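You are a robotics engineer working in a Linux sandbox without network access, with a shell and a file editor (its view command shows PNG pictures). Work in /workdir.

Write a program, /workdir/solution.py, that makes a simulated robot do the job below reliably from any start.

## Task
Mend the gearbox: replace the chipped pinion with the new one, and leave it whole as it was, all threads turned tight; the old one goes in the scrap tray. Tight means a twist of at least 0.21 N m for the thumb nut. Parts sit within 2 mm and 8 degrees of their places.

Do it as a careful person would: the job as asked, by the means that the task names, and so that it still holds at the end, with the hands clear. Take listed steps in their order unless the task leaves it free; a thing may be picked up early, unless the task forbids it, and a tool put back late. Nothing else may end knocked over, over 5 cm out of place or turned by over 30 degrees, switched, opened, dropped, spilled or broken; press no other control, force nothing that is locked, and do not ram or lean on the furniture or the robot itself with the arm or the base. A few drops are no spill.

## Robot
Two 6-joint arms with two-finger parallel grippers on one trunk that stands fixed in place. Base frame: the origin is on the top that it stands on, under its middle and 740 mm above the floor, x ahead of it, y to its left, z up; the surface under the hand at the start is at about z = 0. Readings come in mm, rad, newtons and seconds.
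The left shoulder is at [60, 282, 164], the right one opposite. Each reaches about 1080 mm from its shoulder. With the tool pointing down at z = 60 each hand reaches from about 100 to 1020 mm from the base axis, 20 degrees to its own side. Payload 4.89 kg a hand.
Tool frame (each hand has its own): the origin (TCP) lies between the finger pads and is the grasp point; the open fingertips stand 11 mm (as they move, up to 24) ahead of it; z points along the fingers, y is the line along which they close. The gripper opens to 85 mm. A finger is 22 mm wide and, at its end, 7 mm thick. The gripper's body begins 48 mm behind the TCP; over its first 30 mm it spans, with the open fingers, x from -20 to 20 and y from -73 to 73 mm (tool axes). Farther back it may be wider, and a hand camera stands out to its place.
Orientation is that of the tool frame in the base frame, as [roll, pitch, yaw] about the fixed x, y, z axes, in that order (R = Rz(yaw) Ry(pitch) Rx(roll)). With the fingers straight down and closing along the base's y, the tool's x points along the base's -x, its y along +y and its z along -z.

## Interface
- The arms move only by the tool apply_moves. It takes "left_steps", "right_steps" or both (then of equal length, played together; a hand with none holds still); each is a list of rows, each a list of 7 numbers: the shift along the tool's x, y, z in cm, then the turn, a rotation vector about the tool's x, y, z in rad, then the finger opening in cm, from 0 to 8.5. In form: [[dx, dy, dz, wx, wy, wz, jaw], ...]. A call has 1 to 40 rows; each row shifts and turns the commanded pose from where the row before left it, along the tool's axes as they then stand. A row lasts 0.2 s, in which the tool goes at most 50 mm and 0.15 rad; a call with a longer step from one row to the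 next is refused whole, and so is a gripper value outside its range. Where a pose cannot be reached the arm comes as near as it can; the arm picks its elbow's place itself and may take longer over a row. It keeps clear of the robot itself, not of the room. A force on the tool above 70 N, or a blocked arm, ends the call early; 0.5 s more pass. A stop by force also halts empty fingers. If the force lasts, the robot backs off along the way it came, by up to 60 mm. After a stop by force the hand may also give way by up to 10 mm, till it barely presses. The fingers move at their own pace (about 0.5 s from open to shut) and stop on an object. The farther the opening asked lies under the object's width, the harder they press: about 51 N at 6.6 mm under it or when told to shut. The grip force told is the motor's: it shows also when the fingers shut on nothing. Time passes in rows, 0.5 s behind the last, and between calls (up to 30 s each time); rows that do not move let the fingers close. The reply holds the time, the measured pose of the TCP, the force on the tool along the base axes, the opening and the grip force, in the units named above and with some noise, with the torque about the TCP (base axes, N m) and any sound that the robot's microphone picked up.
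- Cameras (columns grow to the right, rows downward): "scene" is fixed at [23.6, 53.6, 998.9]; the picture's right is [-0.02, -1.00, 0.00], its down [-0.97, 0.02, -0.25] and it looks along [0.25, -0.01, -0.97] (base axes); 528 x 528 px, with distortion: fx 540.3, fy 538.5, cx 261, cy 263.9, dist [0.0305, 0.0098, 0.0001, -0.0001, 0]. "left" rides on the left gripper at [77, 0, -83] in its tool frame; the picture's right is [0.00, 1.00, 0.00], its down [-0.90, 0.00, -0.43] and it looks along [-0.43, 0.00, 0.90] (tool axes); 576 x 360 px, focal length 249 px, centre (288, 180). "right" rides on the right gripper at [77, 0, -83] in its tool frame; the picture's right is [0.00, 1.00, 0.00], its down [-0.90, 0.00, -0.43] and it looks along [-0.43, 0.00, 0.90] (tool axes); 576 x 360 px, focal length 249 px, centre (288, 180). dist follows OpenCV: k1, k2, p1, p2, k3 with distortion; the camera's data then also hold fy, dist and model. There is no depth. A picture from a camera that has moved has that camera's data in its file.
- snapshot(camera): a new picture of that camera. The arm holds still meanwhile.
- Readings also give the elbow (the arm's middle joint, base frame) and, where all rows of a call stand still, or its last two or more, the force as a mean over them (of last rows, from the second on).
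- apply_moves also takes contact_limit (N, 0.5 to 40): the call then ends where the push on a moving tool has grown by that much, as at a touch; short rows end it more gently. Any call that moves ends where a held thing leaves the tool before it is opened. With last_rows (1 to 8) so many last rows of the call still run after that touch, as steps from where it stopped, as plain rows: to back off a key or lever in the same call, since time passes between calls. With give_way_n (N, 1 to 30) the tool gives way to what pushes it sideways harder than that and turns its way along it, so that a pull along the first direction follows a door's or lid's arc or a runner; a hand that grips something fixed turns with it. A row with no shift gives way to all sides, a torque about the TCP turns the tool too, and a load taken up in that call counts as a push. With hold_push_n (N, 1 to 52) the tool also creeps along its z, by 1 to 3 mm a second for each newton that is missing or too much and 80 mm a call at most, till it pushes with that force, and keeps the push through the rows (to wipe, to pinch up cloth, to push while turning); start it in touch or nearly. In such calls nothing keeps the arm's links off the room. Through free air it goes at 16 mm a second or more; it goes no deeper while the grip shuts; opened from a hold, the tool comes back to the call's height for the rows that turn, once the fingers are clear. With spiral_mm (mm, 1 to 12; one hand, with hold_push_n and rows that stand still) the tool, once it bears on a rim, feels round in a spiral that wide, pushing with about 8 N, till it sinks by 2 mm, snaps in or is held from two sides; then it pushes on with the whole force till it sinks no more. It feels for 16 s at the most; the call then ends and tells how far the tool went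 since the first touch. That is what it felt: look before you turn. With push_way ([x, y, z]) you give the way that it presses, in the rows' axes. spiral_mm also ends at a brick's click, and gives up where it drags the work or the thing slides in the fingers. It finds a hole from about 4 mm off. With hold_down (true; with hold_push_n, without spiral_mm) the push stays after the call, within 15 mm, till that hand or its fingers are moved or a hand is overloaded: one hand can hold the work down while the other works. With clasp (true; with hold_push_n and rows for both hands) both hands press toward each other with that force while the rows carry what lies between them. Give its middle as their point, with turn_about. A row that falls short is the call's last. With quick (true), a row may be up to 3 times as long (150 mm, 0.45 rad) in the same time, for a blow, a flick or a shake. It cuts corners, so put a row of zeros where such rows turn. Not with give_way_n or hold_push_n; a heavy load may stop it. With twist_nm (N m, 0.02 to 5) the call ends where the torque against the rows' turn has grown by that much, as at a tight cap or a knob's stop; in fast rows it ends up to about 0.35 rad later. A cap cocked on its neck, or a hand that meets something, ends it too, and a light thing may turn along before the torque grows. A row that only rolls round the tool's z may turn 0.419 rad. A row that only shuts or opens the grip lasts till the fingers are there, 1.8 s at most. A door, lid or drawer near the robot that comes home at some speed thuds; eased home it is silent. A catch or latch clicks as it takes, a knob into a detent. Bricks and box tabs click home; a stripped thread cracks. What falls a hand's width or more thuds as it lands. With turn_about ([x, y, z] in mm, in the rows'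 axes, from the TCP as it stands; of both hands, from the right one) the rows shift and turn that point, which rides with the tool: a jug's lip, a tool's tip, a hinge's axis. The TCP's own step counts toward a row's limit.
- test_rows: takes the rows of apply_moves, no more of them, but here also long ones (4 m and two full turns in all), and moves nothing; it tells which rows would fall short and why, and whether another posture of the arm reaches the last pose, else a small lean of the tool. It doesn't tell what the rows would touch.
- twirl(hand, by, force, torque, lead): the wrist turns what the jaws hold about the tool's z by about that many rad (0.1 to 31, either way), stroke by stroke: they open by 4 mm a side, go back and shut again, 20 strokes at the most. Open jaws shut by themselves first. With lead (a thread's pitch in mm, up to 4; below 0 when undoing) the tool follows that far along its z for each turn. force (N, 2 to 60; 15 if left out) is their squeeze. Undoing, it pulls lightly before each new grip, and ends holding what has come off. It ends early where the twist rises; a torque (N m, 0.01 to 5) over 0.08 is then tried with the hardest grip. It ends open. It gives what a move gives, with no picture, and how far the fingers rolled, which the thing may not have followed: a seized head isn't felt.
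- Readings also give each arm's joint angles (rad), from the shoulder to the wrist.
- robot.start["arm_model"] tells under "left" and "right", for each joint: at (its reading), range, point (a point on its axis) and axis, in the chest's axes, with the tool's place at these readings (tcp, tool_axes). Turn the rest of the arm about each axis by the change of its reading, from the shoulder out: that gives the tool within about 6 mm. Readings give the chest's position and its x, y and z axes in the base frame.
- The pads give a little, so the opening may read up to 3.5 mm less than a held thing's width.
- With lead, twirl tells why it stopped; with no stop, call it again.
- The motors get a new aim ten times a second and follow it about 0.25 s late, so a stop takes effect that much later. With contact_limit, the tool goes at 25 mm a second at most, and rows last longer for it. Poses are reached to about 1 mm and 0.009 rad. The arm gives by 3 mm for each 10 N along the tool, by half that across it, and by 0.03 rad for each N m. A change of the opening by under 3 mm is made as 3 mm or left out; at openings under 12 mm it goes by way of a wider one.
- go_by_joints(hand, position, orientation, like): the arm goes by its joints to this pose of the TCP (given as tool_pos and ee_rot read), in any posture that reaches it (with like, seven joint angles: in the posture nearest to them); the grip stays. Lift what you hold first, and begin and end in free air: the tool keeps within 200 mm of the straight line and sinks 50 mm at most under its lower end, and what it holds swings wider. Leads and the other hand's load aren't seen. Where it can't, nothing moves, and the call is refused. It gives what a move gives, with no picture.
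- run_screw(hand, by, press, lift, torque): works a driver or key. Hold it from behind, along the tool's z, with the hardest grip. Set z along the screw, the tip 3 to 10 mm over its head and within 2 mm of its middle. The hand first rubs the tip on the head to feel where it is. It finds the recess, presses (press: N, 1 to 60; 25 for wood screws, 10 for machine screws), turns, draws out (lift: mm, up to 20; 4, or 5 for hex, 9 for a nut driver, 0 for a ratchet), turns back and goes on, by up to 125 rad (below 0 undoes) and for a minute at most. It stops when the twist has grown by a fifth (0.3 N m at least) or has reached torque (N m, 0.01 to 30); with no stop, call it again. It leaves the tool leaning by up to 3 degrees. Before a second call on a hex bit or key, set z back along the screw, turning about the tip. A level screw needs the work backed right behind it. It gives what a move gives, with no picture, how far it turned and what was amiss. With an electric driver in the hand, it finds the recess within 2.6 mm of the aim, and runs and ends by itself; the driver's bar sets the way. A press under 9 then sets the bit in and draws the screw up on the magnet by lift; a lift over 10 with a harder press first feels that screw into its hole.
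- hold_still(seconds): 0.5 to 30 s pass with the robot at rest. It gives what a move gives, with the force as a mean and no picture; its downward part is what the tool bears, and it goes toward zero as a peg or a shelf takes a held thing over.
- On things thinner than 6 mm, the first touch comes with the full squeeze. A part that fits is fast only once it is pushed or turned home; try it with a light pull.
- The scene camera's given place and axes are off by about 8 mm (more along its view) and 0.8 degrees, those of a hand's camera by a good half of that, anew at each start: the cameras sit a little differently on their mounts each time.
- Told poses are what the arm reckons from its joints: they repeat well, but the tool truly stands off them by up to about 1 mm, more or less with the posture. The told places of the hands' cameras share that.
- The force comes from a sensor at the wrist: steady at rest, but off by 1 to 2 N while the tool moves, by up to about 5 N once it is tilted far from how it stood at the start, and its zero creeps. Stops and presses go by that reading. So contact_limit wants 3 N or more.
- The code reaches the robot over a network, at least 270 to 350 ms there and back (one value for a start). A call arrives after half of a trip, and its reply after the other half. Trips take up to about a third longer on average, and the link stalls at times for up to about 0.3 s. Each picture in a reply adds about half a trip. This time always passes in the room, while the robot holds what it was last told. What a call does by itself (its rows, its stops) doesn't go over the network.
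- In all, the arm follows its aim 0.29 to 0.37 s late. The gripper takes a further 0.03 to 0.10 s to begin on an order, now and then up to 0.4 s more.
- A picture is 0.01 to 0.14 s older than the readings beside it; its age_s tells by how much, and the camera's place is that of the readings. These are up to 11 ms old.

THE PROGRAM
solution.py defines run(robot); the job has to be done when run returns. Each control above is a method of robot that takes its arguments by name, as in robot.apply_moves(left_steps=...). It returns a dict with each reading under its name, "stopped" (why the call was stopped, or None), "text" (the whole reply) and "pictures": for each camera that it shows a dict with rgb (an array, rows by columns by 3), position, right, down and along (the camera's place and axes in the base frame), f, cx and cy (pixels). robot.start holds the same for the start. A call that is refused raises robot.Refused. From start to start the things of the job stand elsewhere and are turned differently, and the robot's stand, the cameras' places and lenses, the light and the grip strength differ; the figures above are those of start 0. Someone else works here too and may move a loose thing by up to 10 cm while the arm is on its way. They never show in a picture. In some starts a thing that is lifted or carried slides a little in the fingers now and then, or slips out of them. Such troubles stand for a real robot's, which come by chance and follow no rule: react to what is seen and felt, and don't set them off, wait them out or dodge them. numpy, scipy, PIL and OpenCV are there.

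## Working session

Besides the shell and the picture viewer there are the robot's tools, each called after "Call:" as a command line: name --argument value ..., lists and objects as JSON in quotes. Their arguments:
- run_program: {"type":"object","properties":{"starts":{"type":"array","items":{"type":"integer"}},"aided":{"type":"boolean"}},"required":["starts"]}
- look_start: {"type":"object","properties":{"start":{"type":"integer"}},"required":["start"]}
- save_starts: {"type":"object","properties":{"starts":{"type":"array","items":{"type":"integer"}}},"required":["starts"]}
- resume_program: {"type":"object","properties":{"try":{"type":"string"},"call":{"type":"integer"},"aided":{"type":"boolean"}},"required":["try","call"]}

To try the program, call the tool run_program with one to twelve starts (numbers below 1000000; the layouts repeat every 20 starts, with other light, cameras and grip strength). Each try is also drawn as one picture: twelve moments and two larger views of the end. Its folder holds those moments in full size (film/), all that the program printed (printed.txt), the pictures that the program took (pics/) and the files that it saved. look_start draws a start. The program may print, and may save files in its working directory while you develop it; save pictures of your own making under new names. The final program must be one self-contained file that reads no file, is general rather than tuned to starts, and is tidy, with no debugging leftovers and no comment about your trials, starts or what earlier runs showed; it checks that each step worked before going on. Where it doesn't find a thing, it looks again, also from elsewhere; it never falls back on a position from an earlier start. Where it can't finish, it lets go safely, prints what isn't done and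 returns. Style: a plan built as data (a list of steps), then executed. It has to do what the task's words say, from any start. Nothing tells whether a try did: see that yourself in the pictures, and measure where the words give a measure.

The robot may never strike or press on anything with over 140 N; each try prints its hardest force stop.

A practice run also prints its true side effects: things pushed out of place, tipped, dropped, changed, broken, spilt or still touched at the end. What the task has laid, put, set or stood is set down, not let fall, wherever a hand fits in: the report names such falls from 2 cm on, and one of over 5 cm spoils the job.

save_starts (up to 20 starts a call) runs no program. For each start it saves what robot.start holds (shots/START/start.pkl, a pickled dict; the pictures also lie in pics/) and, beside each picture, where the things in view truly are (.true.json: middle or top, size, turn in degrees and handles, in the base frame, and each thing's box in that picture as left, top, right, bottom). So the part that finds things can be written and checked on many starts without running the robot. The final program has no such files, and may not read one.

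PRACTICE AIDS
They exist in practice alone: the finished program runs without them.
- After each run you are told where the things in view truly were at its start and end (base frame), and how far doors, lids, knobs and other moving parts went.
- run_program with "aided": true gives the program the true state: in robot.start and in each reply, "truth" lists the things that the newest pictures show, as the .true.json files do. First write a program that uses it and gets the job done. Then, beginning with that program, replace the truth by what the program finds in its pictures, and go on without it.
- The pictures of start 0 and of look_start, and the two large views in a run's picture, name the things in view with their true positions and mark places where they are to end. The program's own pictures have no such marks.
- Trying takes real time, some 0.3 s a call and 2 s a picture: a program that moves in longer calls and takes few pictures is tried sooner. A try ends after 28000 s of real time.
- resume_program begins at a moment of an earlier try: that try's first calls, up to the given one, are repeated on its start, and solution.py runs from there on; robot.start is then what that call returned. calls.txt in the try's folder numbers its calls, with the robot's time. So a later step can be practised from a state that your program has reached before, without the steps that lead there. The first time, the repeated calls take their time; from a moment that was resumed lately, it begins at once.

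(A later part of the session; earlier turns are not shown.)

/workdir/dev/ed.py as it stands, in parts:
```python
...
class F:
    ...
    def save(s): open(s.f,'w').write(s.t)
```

```bash
cd /workdir/runs; ls 028_start106/pics | grep png | tr '\n' ' '; echo; ls 028_start108/pics | grep png | tr '\n' ' '; echo; cat 028_start108/printed.txt; cat 028_start106/printed.txt
```

```text
000_left.png 000_right.png 000_scene.png 004_left.png 006_left.png 009_left.png 013_left.png 015_left.png 018_left.png 020_left.png 025_left.png 031_left.png 035_left.png 040_left.png 058_left.png 062_left.png 068_left.png 084_left.png 087_left.png 092_left.png 097_left.png 100_left.png 102_left.png 105_left.png 109_left.png 114_left.png 117_left.png 119_left.png 124_left.png 128_left.png 129_left.png 135_left.png 138_left.png 141_left.png 144_left.png 147_left.png 150_left.png 154_left.png 156_left.png 159_left.png 163_left.png 166_left.png 168_left.png 172_left.png 175_left.png 178_left.png 180_left.png 200_left.png 204_left.png 208_left.png 211_left.png 214_left.png 216_left.png 228_left.png 231_left.png 235_left.png 242_left.png 248_left.png 251_left.png 254_left.png 257_left.png 260_left.png 263_left.png 282_left.png 286_left.png 289_left.png 292_left.png 295_left.png 298_left.png 301_left.png 307_left.png 
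000_left.png 000_right.png 000_scene.png 004_left.png 006_left.png 009_left.png 013_left.png 015_left.png 018_left.png 020_left.png 025_left.png 031_left.png 035_left.png 040_left.png 059_left.png 062_left.png 068_left.png 083_left.png 086_left.png 091_left.png 096_left.png 099_left.png 101_left.png 104_left.png 108_left.png 113_left.png 116_left.png 118_left.png 123_left.png 130_left.png 134_left.png 137_left.png 140_left.png 141_left.png 146_left.png 150_left.png 151_left.png 157_left.png 160_left.png 163_left.png 166_left.png 169_left.png 172_left.png 176_left.png 178_left.png 181_left.png 185_left.png 188_left.png 190_left.png 193_left.png 198_left.png 201_left.png 203_left.png 223_left.png 227_left.png 230_left.png 234_left.png 238_left.png 241_left.png 245_left.png 264_left.png 268_left.png 271_left.png 274_left.png 277_left.png 280_left.png 283_left.png 289_left.png 
Could not put the chipped pinion in the scrap tray: the chipped pinion has slipped out of the fingers.
The gearbox is mended.
Could not screw the right nut on: the thread of the right nut has not caught.
The gearbox is mended.
```

```bash
cd /workdir/runs; python3 - <<'E'
from PIL import Image, ImageDraw
def mont(run,ns,out):
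    W,H=432,270
    im=Image.new('RGB',(W*3,H*((len(ns)+2)//3)))
    for k,n in enumerate(ns):
        p=Image.open(f'{run}/pics/{n:03d}_left.png').convert('RGB').crop((144,60,432+0,240)).resize((W,H),Image.LANCZOS)
        ImageDraw.Draw(p).text((4,4),str(n),fill='yellow')
        im.paste(p,(k%3*W,k//3*H))
    im.save(out)
mont('028_start106',[211,214,216,228,231,235,242,248,251,254,257,260],'/workdir/dev/m106.png')
mont('028_start108',[123,130,134,137,140,141,146,150,151,157,160,163],'/workdir/dev/m108.png')
E
```

```text
(no output)
```

View /workdir/dev/m106.png

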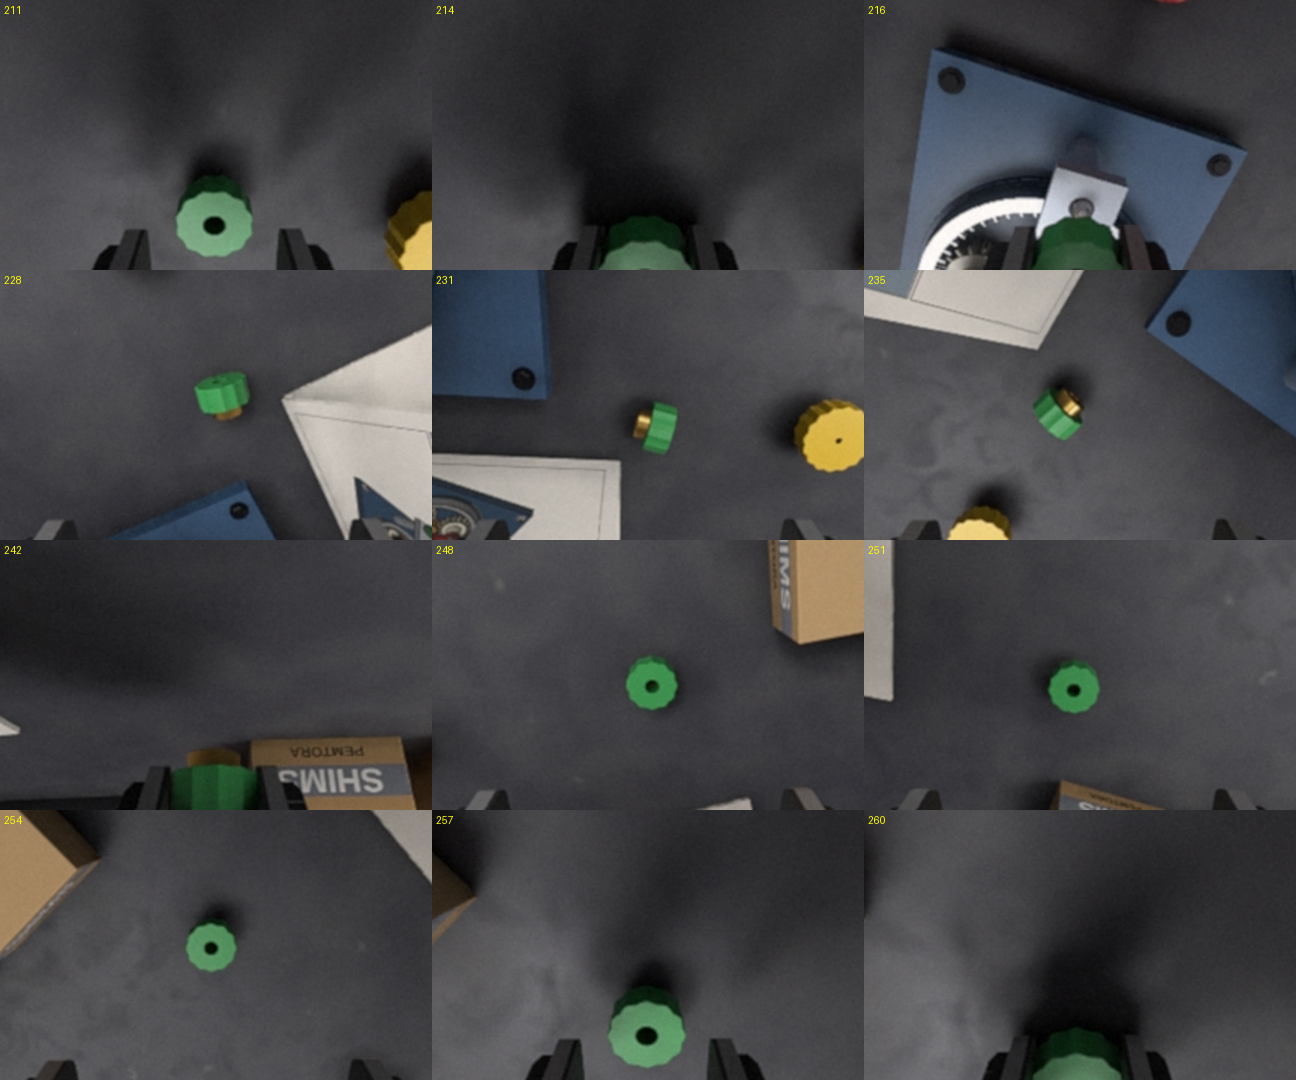

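View /workdir/dev/m108.png

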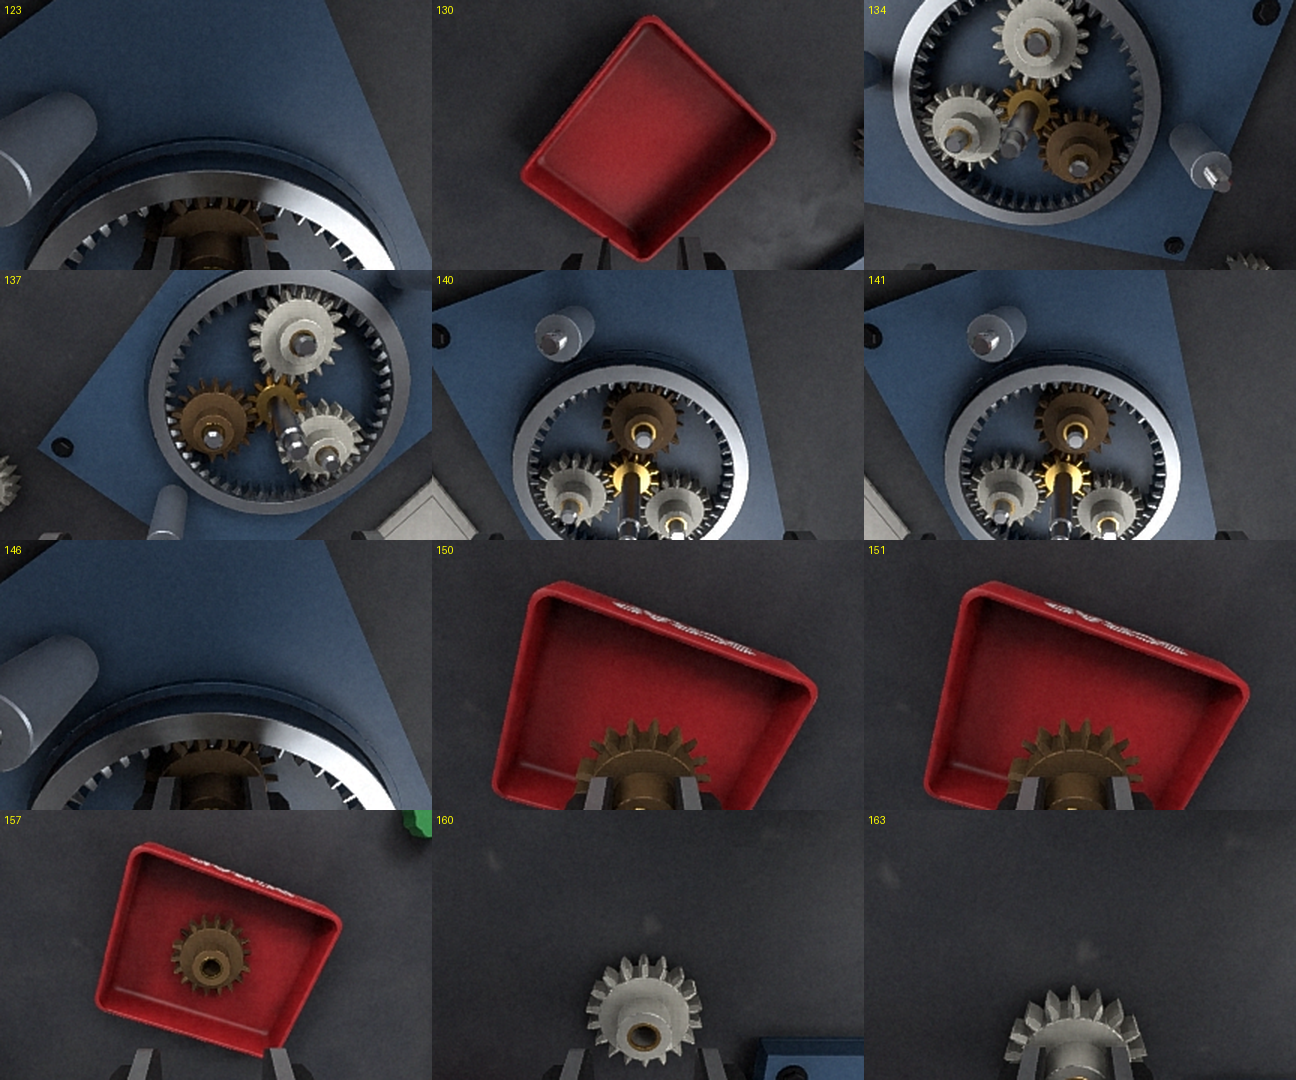

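Call:
run_program --starts '[110,111,112,113,115,116,118,119,123,141,162,186]'

```text
start 110: the program ran to its end; ended at 625 s after 221 calls; force stops 0; side effects: none; picture: runs/029_start110/film.png
truly, at the start (base frame, mm): ring gear middle [300.0, 120.0, 25.0], turned -90.0 degrees; sun gear middle [300.0, 120.0, 49.0], turned -90.0 degrees; pinion middle [224.0, -102.0, 14.0], turned 95.0 degrees; pinion middle [338.0, 120.0, 30.0], turned 10.0 degrees; pinion middle [281.0, 152.0, 30.0], turned 130.0 degrees; pin spider middle [309.0, 120.0, 54.0], turned -90.0 degrees; bearing bridge middle [300.0, 120.0, 71.0], turned -90.0 degrees; thumb nut middle [300.0, 215.0, 87.0], turned -90.0 degrees; thumb nut middle [300.0, 25.0, 87.0], turned -90.0 degrees; drive knob middle [300.0, 120.0, 94.0], turned -90.0 degrees; chipped pinion middle [281.0, 88.0, 30.0], turned -110.0 degrees; scrap tray top [350.0, -189.0, 4.0], turned -60.0 degrees; gearbox leaflet middle [586.0, 129.0, 133.0], turned -79.0 degrees; circlip carton middle [710.0, -210.0, 30.0], turned -86.0 degrees; scrap tray middle [350.0, -189.0, 15.0], turned -60.0 degrees; grease carton middle [710.0, -325.0, 26.0], turned -91.0 degrees
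truly, at the end (base frame, mm): ring gear middle [300.0, 120.0, 25.0], turned -90.0 degrees; sun gear middle [300.0, 120.0, 49.0], turned -91.0 degrees; pinion middle [282.0, 88.0, 30.0], turned 151.0 degrees; pinion middle [338.0, 120.0, 30.0], turned 10.0 degrees; pinion middle [281.0, 153.0, 30.0], turned 131.0 degrees; pin spider middle [310.0, 120.0, 54.0], turned -90.0 degrees; bearing bridge middle [300.0, 119.0, 71.0], turned -90.0 degrees; thumb nut middle [300.0, 215.0, 87.0], turned 128.0 degrees; thumb nut middle [300.0, 25.0, 87.0], turned 125.0 degrees; drive knob middle [300.0, 120.0, 94.0], turned -91.0 degrees; chipped pinion middle [352.0, -190.0, 18.0], turned 140.0 degrees; scrap tray top [350.0, -189.0, 4.0], turned -60.0 degrees; gearbox leaflet middle [586.0, 129.0, 133.0], turned -79.0 degrees; scrap tray middle [350.0, -189.0, 15.0], turned -60.0 degrees
The gearbox is mended.

start 111: the program ran to its end; ended at 612 s after 221 calls; force stops 0; side effects: none; picture: runs/029_start111/film.png
truly, at the start (base frame, mm): ring gear middle [250.0, 70.0, 25.0], turned -90.0 degrees; sun gear middle [250.0, 70.0, 49.0], turned -90.0 degrees; pinion middle [184.0, -138.0, 14.0], turned 93.0 degrees; pinion middle [288.0, 70.0, 30.0], turned 10.0 degrees; pinion middle [231.0, 102.0, 30.0], turned 130.0 degrees; pin spider middle [259.0, 70.0, 54.0], turned -90.0 degrees; bearing bridge middle [250.0, 70.0, 71.0], turned -90.0 degrees; thumb nut middle [250.0, 165.0, 87.0], turned -90.0 degrees; thumb nut middle [250.0, -25.0, 87.0], turned -90.0 degrees; drive knob middle [250.0, 70.0, 94.0], turned -90.0 degrees; chipped pinion middle [231.0, 38.0, 30.0], turned -110.0 degrees; scrap tray top [348.0, -213.0, 4.0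], turned -62.0 degrees; gearbox leaflet middle [586.0, 56.0, 133.0], turned -99.0 degrees; shim carton middle [660.0, 400.0, 22.0], turned -96.0 degrees; circlip carton middle [660.0, -260.0, 30.0], turned -86.0 degrees; scrap tray middle [348.0, -213.0, 15.0], turned -62.0 degrees
truly, at the end (base frame, mm): ring gear middle [250.0, 70.0, 25.0], turned -90.0 degrees; sun gear middle [250.0, 70.0, 49.0], turned -90.0 degrees; pinion middle [231.0, 38.0, 30.0], turned 171.0 degrees; pinion middle [288.0, 70.0, 30.0], turned 10.0 degrees; pinion middle [231.0, 102.0, 30.0], turned 130.0 degrees; pin spider middle [260.0, 70.0, 54.0], turned -90.0 degrees; bearing bridge middle [250.0, 69.0, 71.0], turned -90.0 degrees; thumb nut middle [250.0, 165.0, 87.0], turned 122.0 degrees; thumb nut middle [250.0, -25.0, 87.0], turned 115.0 degrees; drive knob middle [250.0, 70.0, 94.0], turned -91.0 degrees; chipped pinion middle [348.0, -214.0, 18.0], turned 138.0 degrees; scrap tray top [348.0, -214.0, 4.0], turned -62.0 degrees; gearbox leaflet middle [586.0, 56.0, 133.0], turned -99.0 degrees; scrap tray middle [348.0, -214.0, 15.0], turned -62.0 degrees
The gearbox is mended.

start 112: the program ran to its end; ended at 787 s after 298 calls; force stops 1, the hardest at 76 N; side effects: none; picture: runs/029_start112/film.png
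truly, at the start (base frame, mm): ring gear middle [250.0, 120.0, 25.0], turned -90.0 degrees; pinion middle [222.0, -65.0, 14.0], turned -67.0 degrees; pinion middle [288.0, 120.0, 30.0], turned 10.0 degrees; pinion middle [231.0, 152.0, 30.0], turned 130.0 degrees; pin spider middle [259.0, 120.0, 54.0], turned -90.0 degrees; bearing bridge middle [250.0, 120.0, 71.0], turned -90.0 degrees; thumb nut middle [250.0, 215.0, 87.0], turned -90.0 degrees; thumb nut middle [250.0, 25.0, 87.0], turned -90.0 degrees; drive knob middle [250.0, 120.0, 94.0], turned -90.0 degrees; chipped pinion middle [231.0, 87.0, 30.0], turned -110.0 degrees; gearbox leaflet middle [522.0, 104.0, 133.0], turned -104.0 degrees; circlip carton middle [660.0, -210.0, 30.0], turned -86.0 degrees; shim carton middle [660.0, 450.0, 22.0], turned -96.0 degrees; seal carton middle [660.0, 565.0, 26.0], turned -91.0 degrees; grease carton middle [660.0, -325.0, 26.0], turned -91.0 degrees; scrap tray middle [297.0, -228.0, 15.0], turned -104.0 degrees
truly, at the end (base frame, mm): ring gear middle [249.0, 120.0, 25.0], turned -89.0 degrees; sun gear middle [250.0, 120.0, 49.0], turned -124.0 degrees; pinion middle [231.0, 88.0, 30.0], turned -9.0 degrees; pinion middle [287.0, 120.0, 30.0], turned 13.0 degrees; pinion middle [231.0, 152.0, 30.0], turned 134.0 degrees; pin spider middle [260.0, 120.0, 54.0], turned -90.0 degrees; bearing bridge middle [250.0, 120.0, 71.0], turned -90.0 degrees; thumb nut middle [250.0, 215.0, 87.0], turned 125.0 degrees; thumb nut middle [250.0, 25.0, 87.0], turned 119.0 degrees; drive knob middle [250.0, 120.0, 94.0], turned -135.0 degrees; chipped pinion middle [296.0, -227.0, 18.0], turned 146.0 degrees; scrap tray top [297.0, -229.0, 4.0], turned -104.0 degrees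; gearbox leaflet middle [522.0, 104.0, 133.0], turned -104.0 degrees; scrap tray middle [297.0, -229.0, 15.0], turned -104.0 degrees
Could not pull the knob off: the knob has slipped out of the fingers.
Could not pull the knob off: the knob has slipped out of the fingers.
Could not pull the knob off: the knob has slipped out of the fingers.
The gearbox is mended.

start 113: the program ran to its end; ended at 636 s after 224 calls; force stops 0; side effects: none; picture: runs/029_start113/film.png
truly, at the start (base frame, mm): ring gear middle [300.0, 120.0, 25.0], turned -90.0 degrees; sun gear middle [300.0, 120.0, 49.0], turned -90.0 degrees; pinion middle [300.0, -70.0, 14.0], turned 13.0 degrees; pinion middle [338.0, 120.0, 30.0], turned 10.0 degrees; pinion middle [281.0, 152.0, 30.0], turned 130.0 degrees; pin spider middle [309.0, 120.0, 54.0], turned -90.0 degrees; bearing bridge middle [300.0, 120.0, 71.0], turned -90.0 degrees; thumb nut middle [300.0, 215.0, 87.0], turned -90.0 degrees; thumb nut middle [300.0, 25.0, 87.0], turned -90.0 degrees; drive knob middle [300.0, 120.0, 94.0], turned -90.0 degrees; chipped pinion middle [281.0, 88.0, 30.0], turned -110.0 degrees; scrap tray top [159.0, -167.0, 4.0], turned -94.0 degrees; gearbox leaflet middle [619.0, 144.0, 133.0], turned -105.0 degrees; shim carton middle [710.0, 450.0, 22.0], turned -96.0 degrees; circlip carton middle [710.0, -210.0, 30.0], turned -86.0 degrees; seal carton middle [710.0, 565.0, 26.0], turned -91.0 degrees
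truly, at the end (base frame, mm): ring gear middle [300.0, 120.0, 25.0], turned -90.0 degrees; sun gear middle [300.0, 120.0, 49.0], turned -92.0 degrees; pinion middle [281.0, 88.0, 30.0], turned 91.0 degrees; pinion middle [338.0, 120.0, 30.0], turned 10.0 degrees; pinion middle [281.0, 153.0, 30.0], turned 130.0 degrees; pin spider middle [310.0, 120.0, 54.0], turned -90.0 degrees; bearing bridge middle [300.0, 120.0, 71.0], turned -90.0 degrees; thumb nut middle [300.0, 215.0, 87.0], turned 128.0 degrees; thumb nut middle [300.0, 25.0, 87.0], turned 127.0 degrees; drive knob middle [300.0, 120.0, 94.0], turned -89.0 degrees; chipped pinion middle [158.0, -166.0, 18.0], turned 118.0 degrees; scrap tray top [159.0, -167.0, 4.0], turned -94.0 degrees; gearbox leaflet middle [619.0, 144.0, 133.0], turned -105.0 degrees; scrap tray middle [159.0, -167.0, 15.0], turned -94.0 degrees
The gearbox is mended.

start 115: the program ran to its end; ended at 619 s after 224 calls; force stops 0; side effects: none; picture: runs/029_start115/film.png
truly, at the start (base frame, mm): ring gear middle [300.0, 120.0, 25.0], turned -90.0 degrees; sun gear middle [300.0, 120.0, 49.0], turned -90.0 degrees; pinion middle [249.0, -33.0, 14.0], turned -18.0 degrees; pinion middle [338.0, 120.0, 30.0], turned 10.0 degrees; pinion middle [281.0, 152.0, 30.0], turned 130.0 degrees; pin spider middle [309.0, 120.0, 54.0], turned -90.0 degrees; bearing bridge middle [300.0, 120.0, 71.0], turned -90.0 degrees; thumb nut middle [300.0, 215.0, 87.0], turned -90.0 degrees; thumb nut middle [300.0, 25.0, 87.0], turned -90.0 degrees; drive knob middle [300.0, 120.0, 94.0], turned -90.0 degrees; chipped pinion middle [281.0, 88.0, 30.0], turned -110.0 degrees; scrap tray top [233.0, -180.0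, 4.0], turned 163.0 degrees; gearbox leaflet middle [546.0, 158.0, 133.0], turned -73.0 degrees; shim carton middle [710.0, 450.0, 22.0], turned -96.0 degrees; circlip carton middle [710.0, -210.0, 30.0], turned -86.0 degrees; scrap tray middle [233.0, -180.0, 15.0], turned 163.0 degrees
truly, at the end (base frame, mm): ring gear middle [300.0, 120.0, 25.0], turned -90.0 degrees; sun gear middle [300.0, 120.0, 49.0], turned -90.0 degrees; pinion middle [281.0, 87.0, 30.0], turned 30.0 degrees; pinion middle [337.0, 120.0, 30.0], turned 10.0 degrees; pinion middle [281.0, 153.0, 30.0], turned 130.0 degrees; pin spider middle [309.0, 120.0, 54.0], turned -90.0 degrees; bearing bridge middle [300.0, 119.0, 71.0], turned -90.0 degrees; thumb nut middle [300.0, 215.0, 87.0], turned 122.0 degrees; thumb nut middle [300.0, 25.0, 87.0], turned 125.0 degrees; drive knob middle [300.0, 120.0, 94.0], turned -89.0 degrees; chipped pinion middle [233.0, -179.0, 18.0], turned 124.0 degrees; scrap tray top [233.0, -180.0, 4.0], turned 163.0 degrees; gearbox leaflet middle [546.0, 158.0, 133.0], turned -73.0 degrees; scrap tray middle [233.0, -180.0, 15.0], turned 163.0 degrees
The gearbox is mended.

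start 116: the program ran to its end; ended at 628 s after 221 calls; force stops 0; side effects: none; picture: runs/029_start116/film.png
truly, at the start (base frame, mm): ring gear middle [300.0, 120.0, 25.0], turned -90.0 degrees; sun gear middle [300.0, 120.0, 49.0], turned -90.0 degrees; pinion middle [307.0, -75.0, 14.0], turned -57.0 degrees; pinion middle [338.0, 120.0, 30.0], turned 10.0 degrees; pinion middle [281.0, 152.0, 30.0], turned 130.0 degrees; pin spider middle [309.0, 120.0, 54.0], turned -90.0 degrees; bearing bridge middle [300.0, 120.0, 71.0], turned -90.0 degrees; thumb nut middle [300.0, 215.0, 87.0], turned -90.0 degrees; thumb nut middle [300.0, 25.0, 87.0], turned -90.0 degrees; drive knob middle [300.0, 120.0, 94.0], turned -90.0 degrees; chipped pinion middle [281.0, 88.0, 30.0], turned -110.0 degrees; scrap tray top [384.0, -211.0, 4.0], turned -56.0 degrees; gearbox leaflet middle [578.0, 103.0, 133.0], turned -82.0 degrees; circlip carton middle [710.0, -210.0, 30.0], turned -86.0 degrees; shim carton middle [710.0, 450.0, 22.0], turned -96.0 degrees; scrap tray middle [384.0, -211.0, 15.0], turned -56.0 degrees
truly, at the end (base frame, mm): ring gear middle [300.0, 120.0, 25.0], turned -90.0 degrees; sun gear middle [300.0, 120.0, 49.0], turned -91.0 degrees; pinion middle [281.0, 88.0, 30.0], turned -11.0 degrees; pinion middle [338.0, 120.0, 30.0], turned 10.0 degrees; pinion middle [281.0, 152.0, 30.0], turned 130.0 degrees; pin spider middle [309.0, 120.0, 54.0], turned -90.0 degrees; bearing bridge middle [300.0, 120.0, 71.0], turned -90.0 degrees; thumb nut middle [300.0, 215.0, 87.0], turned 125.0 degrees; thumb nut middle [300.0, 25.0, 87.0], turned 122.0 degrees; drive knob middle [300.0, 120.0, 94.0], turned -67.0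 degrees; chipped pinion middle [386.0, -210.0, 18.0], turned 145.0 degrees; scrap tray top [384.0, -211.0, 4.0], turned -56.0 degrees; gearbox leaflet middle [578.0, 103.0, 133.0], turned -82.0 degrees; scrap tray middle [384.0, -211.0, 15.0], turned -56.0 degrees
The gearbox is mended.

start 118: the program ran to its end; ended at 637 s after 221 calls; force stops 0; side effects: none; picture: runs/029_start118/film.png
truly, at the start (base frame, mm): ring gear middle [300.0, 120.0, 25.0], turned -90.0 degrees; sun gear middle [300.0, 120.0, 49.0], turned -90.0 degrees; pinion middle [344.0, -42.0, 14.0], turned 134.0 degrees; pinion middle [338.0, 120.0, 30.0], turned 10.0 degrees; pinion middle [281.0, 152.0, 30.0], turned 130.0 degrees; pin spider middle [309.0, 120.0, 54.0], turned -90.0 degrees; bearing bridge middle [300.0, 120.0, 71.0], turned -90.0 degrees; thumb nut middle [300.0, 215.0, 87.0], turned -90.0 degrees; thumb nut middle [300.0, 25.0, 87.0], turned -90.0 degrees; drive knob middle [300.0, 120.0, 94.0], turned -90.0 degrees; chipped pinion middle [281.0, 87.0, 30.0], turned -110.0 degrees; scrap tray top [312.0, -224.0, 4.0], turned -114.0 degrees; circlip carton middle [710.0, -210.0, 30.0], turned -86.0 degrees; grease carton middle [710.0, -325.0, 26.0], turned -91.0 degrees; gearbox leaflet middle [602.0, 104.0, 133.0], turned -77.0 degrees; shim carton middle [710.0, 450.0, 22.0], turned -96.0 degrees
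truly, at the end (base frame, mm): ring gear middle [300.0, 120.0, 25.0], turned -90.0 degrees; sun gear middle [300.0, 120.0, 49.0], turned -91.0 degrees; pinion middle [281.0, 87.0, 30.0], turned -150.0 degrees; pinion middle [338.0, 120.0, 30.0], turned 10.0 degrees; pinion middle [281.0, 152.0, 30.0], turned 130.0 degrees; pin spider middle [310.0, 120.0, 54.0], turned -90.0 degrees; bearing bridge middle [300.0, 119.0, 71.0], turned -90.0 degrees; thumb nut middle [300.0, 215.0, 87.0], turned 121.0 degrees; thumb nut middle [300.0, 25.0, 87.0], turned 117.0 degrees; drive knob middle [300.0, 120.0, 94.0], turned -91.0 degrees; chipped pinion middle [313.0, -224.0, 18.0], turned 126.0 degrees; scrap tray top [312.0, -224.0, 4.0], turned -114.0 degrees; gearbox leaflet middle [602.0, 104.0, 133.0], turned -77.0 degrees; scrap tray middle [312.0, -224.0, 15.0], turned -114.0 degrees
The gearbox is mended.

start 119: the program ran to its end; ended at 678 s after 224 calls; force stops 0; side effects: none; picture: runs/029_start119/film.png
truly, at the start (base frame, mm): ring gear middle [300.0, 120.0, 25.0], turned -90.0 degrees; sun gear middle [300.0, 120.0, 49.0], turned -90.0 degrees; pinion middle [233.0, -93.0, 14.0], turned -61.0 degrees; pinion middle [338.0, 120.0, 30.0], turned 10.0 degrees; pinion middle [281.0, 152.0, 30.0], turned 130.0 degrees; pin spider middle [309.0, 120.0, 54.0], turned -90.0 degrees; bearing bridge middle [300.0, 120.0, 71.0], turned -90.0 degrees; thumb nut middle [300.0, 215.0, 87.0], turned -90.0 degrees; thumb nut middle [300.0, 25.0, 87.0], turned -90.0 degrees; drive knob middle [300.0, 120.0, 94.0], turned -90.0 degrees; chipped pinion middle [281.0, 88.0, 30.0], turned -110.0 degrees; scrap tray top [353.0, -186.0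, 4.0], turned -103.0 degrees; circlip carton middle [710.0, -210.0, 30.0], turned -86.0 degrees; gearbox leaflet middle [615.0, 77.0, 133.0], turned -81.0 degrees; scrap tray middle [353.0, -186.0, 15.0], turned -103.0 degrees; grease carton middle [710.0, -325.0, 26.0], turned -91.0 degrees
truly, at the end (base frame, mm): ring gear middle [300.0, 120.0, 25.0], turned -90.0 degrees; sun gear middle [300.0, 120.0, 49.0], turned -88.0 degrees; pinion middle [281.0, 87.0, 30.0], turned -31.0 degrees; pinion middle [337.0, 120.0, 30.0], turned 8.0 degrees; pinion middle [281.0, 152.0, 30.0], turned 129.0 degrees; pin spider middle [310.0, 120.0, 54.0], turned -90.0 degrees; bearing bridge middle [301.0, 120.0, 71.0], turned -90.0 degrees; thumb nut middle [300.0, 215.0, 87.0], turned 130.0 degrees; thumb nut middle [300.0, 25.0, 86.0], turned 118.0 degrees; drive knob middle [300.0, 120.0, 94.0], turned -90.0 degrees; chipped pinion middle [353.0, -184.0, 18.0], turned 137.0 degrees; scrap tray top [353.0, -186.0, 4.0], turned -103.0 degrees; gearbox leaflet middle [615.0, 77.0, 133.0], turned -81.0 degrees; scrap tray middle [353.0, -186.0, 15.0], turned -103.0 degrees
The gearbox is mended.

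start 123: the program ran to its end; ended at 625 s after 221 calls; force stops 0; side effects: none; picture: runs/029_start123/film.png
truly, at the start (base frame, mm): ring gear middle [300.0, 120.0, 25.0], turned -90.0 degrees; sun gear middle [300.0, 120.0, 49.0], turned -90.0 degrees; pinion middle [206.0, -92.0, 14.0], turned 23.0 degrees; pinion middle [338.0, 120.0, 30.0], turned 10.0 degrees; pinion middle [281.0, 152.0, 30.0], turned 130.0 degrees; pin spider middle [309.0, 120.0, 54.0], turned -90.0 degrees; bearing bridge middle [300.0, 120.0, 71.0], turned -90.0 degrees; thumb nut middle [300.0, 215.0, 87.0], turned -90.0 degrees; thumb nut middle [300.0, 25.0, 87.0], turned -90.0 degrees; drive knob middle [300.0, 120.0, 94.0], turned -90.0 degrees; chipped pinion middle [281.0, 87.0, 30.0], turned -110.0 degrees; scrap tray top [336.0, -195.0, 4.0], turned -39.0 degrees; gearbox leaflet middle [552.0, 24.0, 133.0], turned -93.0 degrees; shim carton middle [710.0, 450.0, 22.0], turned -96.0 degrees; seal carton middle [710.0, 565.0, 26.0], turned -91.0 degrees; circlip carton middle [710.0, -210.0, 30.0], turned -86.0 degrees
truly, at the end (base frame, mm): ring gear middle [300.0, 120.0, 25.0], turned -90.0 degrees; sun gear middle [300.0, 120.0, 49.0], turned -90.0 degrees; pinion middle [281.0, 87.0, 30.0], turned 90.0 degrees; pinion middle [338.0, 120.0, 30.0], turned 10.0 degrees; pinion middle [281.0, 152.0, 30.0], turned 130.0 degrees; pin spider middle [310.0, 120.0, 54.0], turned -90.0 degrees; bearing bridge middle [300.0, 120.0, 71.0], turned -90.0 degrees; thumb nut middle [300.0, 215.0, 87.0], turned 122.0 degrees; thumb nut middle [300.0, 25.0, 87.0], turned 126.0 degrees; drive knob middle [300.0, 120.0, 94.0], turned -90.0 degrees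; chipped pinion middle [336.0, -195.0, 18.0], turned 142.0 degrees; scrap tray top [336.0, -195.0, 4.0], turned -39.0 degrees; gearbox leaflet middle [552.0, 24.0, 133.0], turned -93.0 degrees; scrap tray middle [336.0, -195.0, 15.0], turned -39.0 degrees
The gearbox is mended.

start 141: the program ran to its end; ended at 630 s after 221 calls; force stops 0; side effects: none; picture: runs/029_start141/film.png
truly, at the start (base frame, mm): ring gear middle [200.0, 120.0, 25.0], turned -90.0 degrees; sun gear middle [200.0, 120.0, 49.0], turned -90.0 degrees; pinion middle [172.0, -82.0, 14.0], turned 166.0 degrees; pinion middle [238.0, 120.0, 30.0], turned 10.0 degrees; pinion middle [181.0, 152.0, 30.0], turned 130.0 degrees; pin spider middle [209.0, 120.0, 54.0], turned -90.0 degrees; bearing bridge middle [200.0, 120.0, 71.0], turned -90.0 degrees; thumb nut middle [200.0, 215.0, 87.0], turned -90.0 degrees; thumb nut middle [200.0, 25.0, 87.0], turned -90.0 degrees; drive knob middle [200.0, 120.0, 94.0], turned -90.0 degrees; chipped pinion middle [181.0, 87.0, 30.0], turned -110.0 degrees; scrap tray top [157.0, -209.0, 4.0], turned -125.0 degrees; circlip carton middle [610.0, -210.0, 30.0], turned -86.0 degrees; gearbox leaflet middle [471.0, 142.0, 133.0], turned -92.0 degrees; grease carton middle [610.0, -325.0, 26.0], turned -91.0 degrees; shim carton middle [610.0, 450.0, 22.0], turned -96.0 degrees
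truly, at the end (base frame, mm): ring gear middle [200.0, 120.0, 25.0], turned -90.0 degrees; sun gear middle [200.0, 120.0, 49.0], turned -89.0 degrees; pinion middle [182.0, 88.0, 30.0], turned -151.0 degrees; pinion middle [238.0, 120.0, 30.0], turned 10.0 degrees; pinion middle [181.0, 152.0, 30.0], turned 130.0 degrees; pin spider middle [210.0, 120.0, 54.0], turned -90.0 degrees; bearing bridge middle [201.0, 120.0, 71.0], turned -90.0 degrees; thumb nut middle [200.0, 215.0, 87.0], turned 120.0 degrees; thumb nut middle [200.0, 25.0, 87.0], turned 105.0 degrees; drive knob middle [200.0, 120.0, 94.0], turned -90.0 degrees; chipped pinion middle [158.0, -208.0, 18.0], turned 120.0 degrees; scrap tray top [157.0, -209.0, 4.0], turned -125.0 degrees; gearbox leaflet middle [471.0, 142.0, 133.0], turned -92.0 degrees; scrap tray middle [157.0, -209.0, 15.0], turned -125.0 degrees
The gearbox is mended.

start 162: the program ran to its end; ended at 641 s after 221 calls; force stops 0; side effects: none; picture: runs/029_start162/film.png
truly, at the start (base frame, mm): ring gear middle [250.0, 70.0, 25.0], turned -90.0 degrees; sun gear middle [250.0, 70.0, 49.0], turned -90.0 degrees; pinion middle [378.0, 73.0, 14.0], turned -92.0 degrees; pinion middle [288.0, 70.0, 30.0], turned 10.0 degrees; pinion middle [231.0, 102.0, 30.0], turned 130.0 degrees; pin spider middle [259.0, 70.0, 54.0], turned -90.0 degrees; bearing bridge middle [250.0, 70.0, 71.0], turned -90.0 degrees; thumb nut middle [250.0, 165.0, 87.0], turned -90.0 degrees; thumb nut middle [250.0, -25.0, 87.0], turned -90.0 degrees; drive knob middle [250.0, 70.0, 94.0], turned -90.0 degrees; chipped pinion middle [231.0, 37.0, 30.0], turned -110.0 degrees; scrap tray top [164.0, -222.0, 4.0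], turned -69.0 degrees; shim carton middle [660.0, 400.0, 22.0], turned -96.0 degrees; circlip carton middle [660.0, -260.0, 30.0], turned -86.0 degrees; seal carton middle [660.0, 515.0, 26.0], turned -91.0 degrees; grease carton middle [660.0, -375.0, 26.0], turned -91.0 degrees
truly, at the end (base frame, mm): ring gear middle [250.0, 70.0, 25.0], turned -90.0 degrees; sun gear middle [250.0, 70.0, 49.0], turned -90.0 degrees; pinion middle [231.0, 37.0, 30.0], turned -30.0 degrees; pinion middle [288.0, 70.0, 30.0], turned 10.0 degrees; pinion middle [231.0, 102.0, 30.0], turned 130.0 degrees; pin spider middle [260.0, 70.0, 54.0], turned -90.0 degrees; bearing bridge middle [251.0, 70.0, 71.0], turned -90.0 degrees; thumb nut middle [250.0, 165.0, 87.0], turned 129.0 degrees; thumb nut middle [250.0, -25.0, 87.0], turned 114.0 degrees; drive knob middle [250.0, 70.0, 94.0], turned -91.0 degrees; chipped pinion middle [164.0, -223.0, 18.0], turned 127.0 degrees; scrap tray top [164.0, -222.0, 4.0], turned -69.0 degrees; gearbox leaflet middle [523.0, 53.0, 133.0], turned -88.0 degrees; scrap tray middle [164.0, -222.0, 15.0], turned -69.0 degrees
The gearbox is mended.

start 186: the program ran to its end; ended at 637 s after 222 calls; force stops 0; side effects: none; picture: runs/029_start186/film.png
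truly, at the start (base frame, mm): ring gear middle [300.0, 120.0, 25.0], turned -90.0 degrees; sun gear middle [300.0, 120.0, 49.0], turned -90.0 degrees; pinion middle [338.0, 120.0, 30.0], turned 10.0 degrees; pinion middle [281.0, 152.0, 30.0], turned 130.0 degrees; pin spider middle [309.0, 120.0, 54.0], turned -90.0 degrees; bearing bridge middle [300.0, 120.0, 71.0], turned -90.0 degrees; thumb nut middle [300.0, 215.0, 87.0], turned -90.0 degrees; thumb nut middle [300.0, 25.0, 87.0], turned -90.0 degrees; drive knob middle [300.0, 120.0, 94.0], turned -90.0 degrees; chipped pinion middle [281.0, 88.0, 30.0], turned -110.0 degrees; shim carton middle [710.0, 450.0, 22.0], turned -96.0 degrees; gearbox leaflet middle [531.0, 80.0, 133.0], turned -90.0 degrees; seal carton middle [710.0, 565.0, 26.0], turned -91.0 degrees; circlip carton middle [710.0, -210.0, 30.0], turned -86.0 degrees; bearing carton middle [710.0, 680.0, 30.0], turned -86.0 degrees; scrap tray middle [323.0, -125.0, 15.0], turned -97.0 degrees
truly, at the end (base frame, mm): ring gear middle [300.0, 120.0, 25.0], turned -90.0 degrees; sun gear middle [300.0, 120.0, 49.0], turned -90.0 degrees; pinion middle [281.0, 87.0, 30.0], turned -69.0 degrees; pinion middle [338.0, 120.0, 30.0], turned 10.0 degrees; pinion middle [281.0, 153.0, 30.0], turned 131.0 degrees; pin spider middle [309.0, 120.0, 54.0], turned -90.0 degrees; bearing bridge middle [301.0, 120.0, 71.0], turned -90.0 degrees; thumb nut middle [300.0, 215.0, 87.0], turned -70.0 degrees; thumb nut middle [300.0, 25.0, 87.0], turned 115.0 degrees; drive knob middle [300.0, 120.0, 94.0], turned -90.0 degrees; chipped pinion middle [324.0, -125.0, 18.0], turned 133.0 degrees; scrap tray top [323.0, -125.0, 4.0], turned -97.0 degrees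; gearbox leaflet middle [531.0, 80.0, 133.0], turned -90.0 degrees; scrap tray middle [323.0, -125.0, 15.0], turned -97.0 degrees
The gearbox is mended.
```

```bash
cd /workdir/runs; ls 029_start112/pics | grep left.png | head -45 | tr '\n' ' '; echo; sed -n 1,110p 029_start112/calls.txt | awk '{printf "%s:%s:%s  ", $1,$2,$4} END{print ""}'; python3 - <<'E'
from PIL import Image, ImageDraw
import glob,os
fs=sorted(glob.glob('029_start112/pics/*_left.png'))[8:32]
W,H=320,200
im=Image.new('RGB',(W*4,H*6))
for k,f in enumerate(fs):
    p=Image.open(f).convert('RGB').crop((112,60,464,280)).resize((W,H),Image.LANCZOS)
    ImageDraw.Draw(p).text((4,4),os.path.basename(f)[:3],fill='yellow')
    im.paste(p,(k%4*W,k//4*H))
im.save('/workdir/dev/m112.png')
E
```

```text
000_left.png 004_left.png 006_left.png 009_left.png 013_left.png 015_left.png 018_left.png 020_left.png 025_left.png 034_left.png 038_left.png 042_left.png 064_left.png 067_left.png 071_left.png 092_left.png 095_left.png 099_left.png 103_left.png 106_left.png 110_left.png 113_left.png 114_left.png 119_left.png 124_left.png 127_left.png 132_left.png 146_left.png 150_left.png 156_left.png 169_left.png 172_left.png 177_left.png 181_left.png 185_left.png 187_left.png 189_left.png 193_left.png 198_left.png 201_left.png 203_left.png 207_left.png 212_left.png 213_left.png 218_left.png 
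1:3.9:apply_moves  2:7.0:apply_moves  3:7.3:snapshot  4:11.3:apply_moves  5:11.6:snapshot  6:14.7:apply_moves  7:15.1:snapshot  8:17.5:apply_moves  9:21.9:apply_moves  10:22.2:snapshot  11:25.6:apply_moves  12:25.9:snapshot  13:29.9:apply_moves  14:30.3:snapshot  15:33.6:apply_moves  16:34.0:snapshot  17:43.6:apply_moves  18:45.8:apply_moves  19:47.1:apply_moves  20:47.4:snapshot  21:48.0:test_rows  22:50.1:apply_moves  23:51.5:apply_moves  24:52.7:apply_moves  25:53.1:test_rows  26:58.5:apply_moves  27:58.8:snapshot  28:59.4:test_rows  29:63.9:apply_moves  30:64.3:snapshot  31:64.9:test_rows  32:69.2:apply_moves  33:69.5:snapshot  34:81.6:test_rows  35:87.9:apply_moves  36:90.9:apply_moves  37:92.8:apply_moves  38:94.4:test_rows  39:94.8:test_rows  40:95.2:test_rows  41:95.5:test_rows  42:96.0:test_rows  43:96.3:test_rows  44:97.5:apply_moves  45:99.6:apply_moves  46:100.9:apply_moves  47:102.3:apply_moves  48:102.8:test_rows  49:106.1:apply_moves  50:106.4:snapshot  51:106.9:test_rows  52:111.3:apply_moves  53:111.7:snapshot  54:112.2:test_rows  55:116.8:apply_moves  56:117.1:snapshot  57:129.6:test_rows  58:136.8:apply_moves  59:139.5:apply_moves  60:141.4:apply_moves  61:142.9:test_rows  62:143.4:test_rows  63:143.9:test_rows  64:144.3:test_rows  65:144.7:test_rows  66:145.1:test_rows  67:146.2:apply_moves  68:148.6:apply_moves  69:150.0:apply_moves  70:151.3:apply_moves  71:151.7:test_rows  72:154.2:apply_moves  73:154.6:snapshot  74:155.2:test_rows  75:159.5:apply_moves  76:159.9:snapshot  77:160.4:test_rows  78:164.9:apply_moves  79:165.3:snapshot  80:173.2:test_rows  81:180.0:apply_moves  82:180.3:snapshot  83:181.1:test_rows  84:184.6:apply_moves  85:185.0:snapshot  86:185.5:test_rows  87:189.8:apply_moves  88:190.2:snapshot  89:190.7:test_rows  90:195.3:apply_moves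  91:195.8:snapshot  92:200.1:snapshot  93:204.1:apply_moves  94:206.6:apply_moves  95:208.5:apply_moves  96:208.8:snapshot  97:209.4:test_rows  98:210.5:apply_moves  99:213.6:apply_moves  100:214.0:snapshot  101:217.9:apply_moves  102:220.0:apply_moves  103:220.3:snapshot  104:227.3:apply_moves  105:229.4:apply_moves  106:230.7:apply_moves  107:231.0:snapshot  108:235.7:apply_moves  109:244.2:apply_moves  110:252.8:apply_moves  
```

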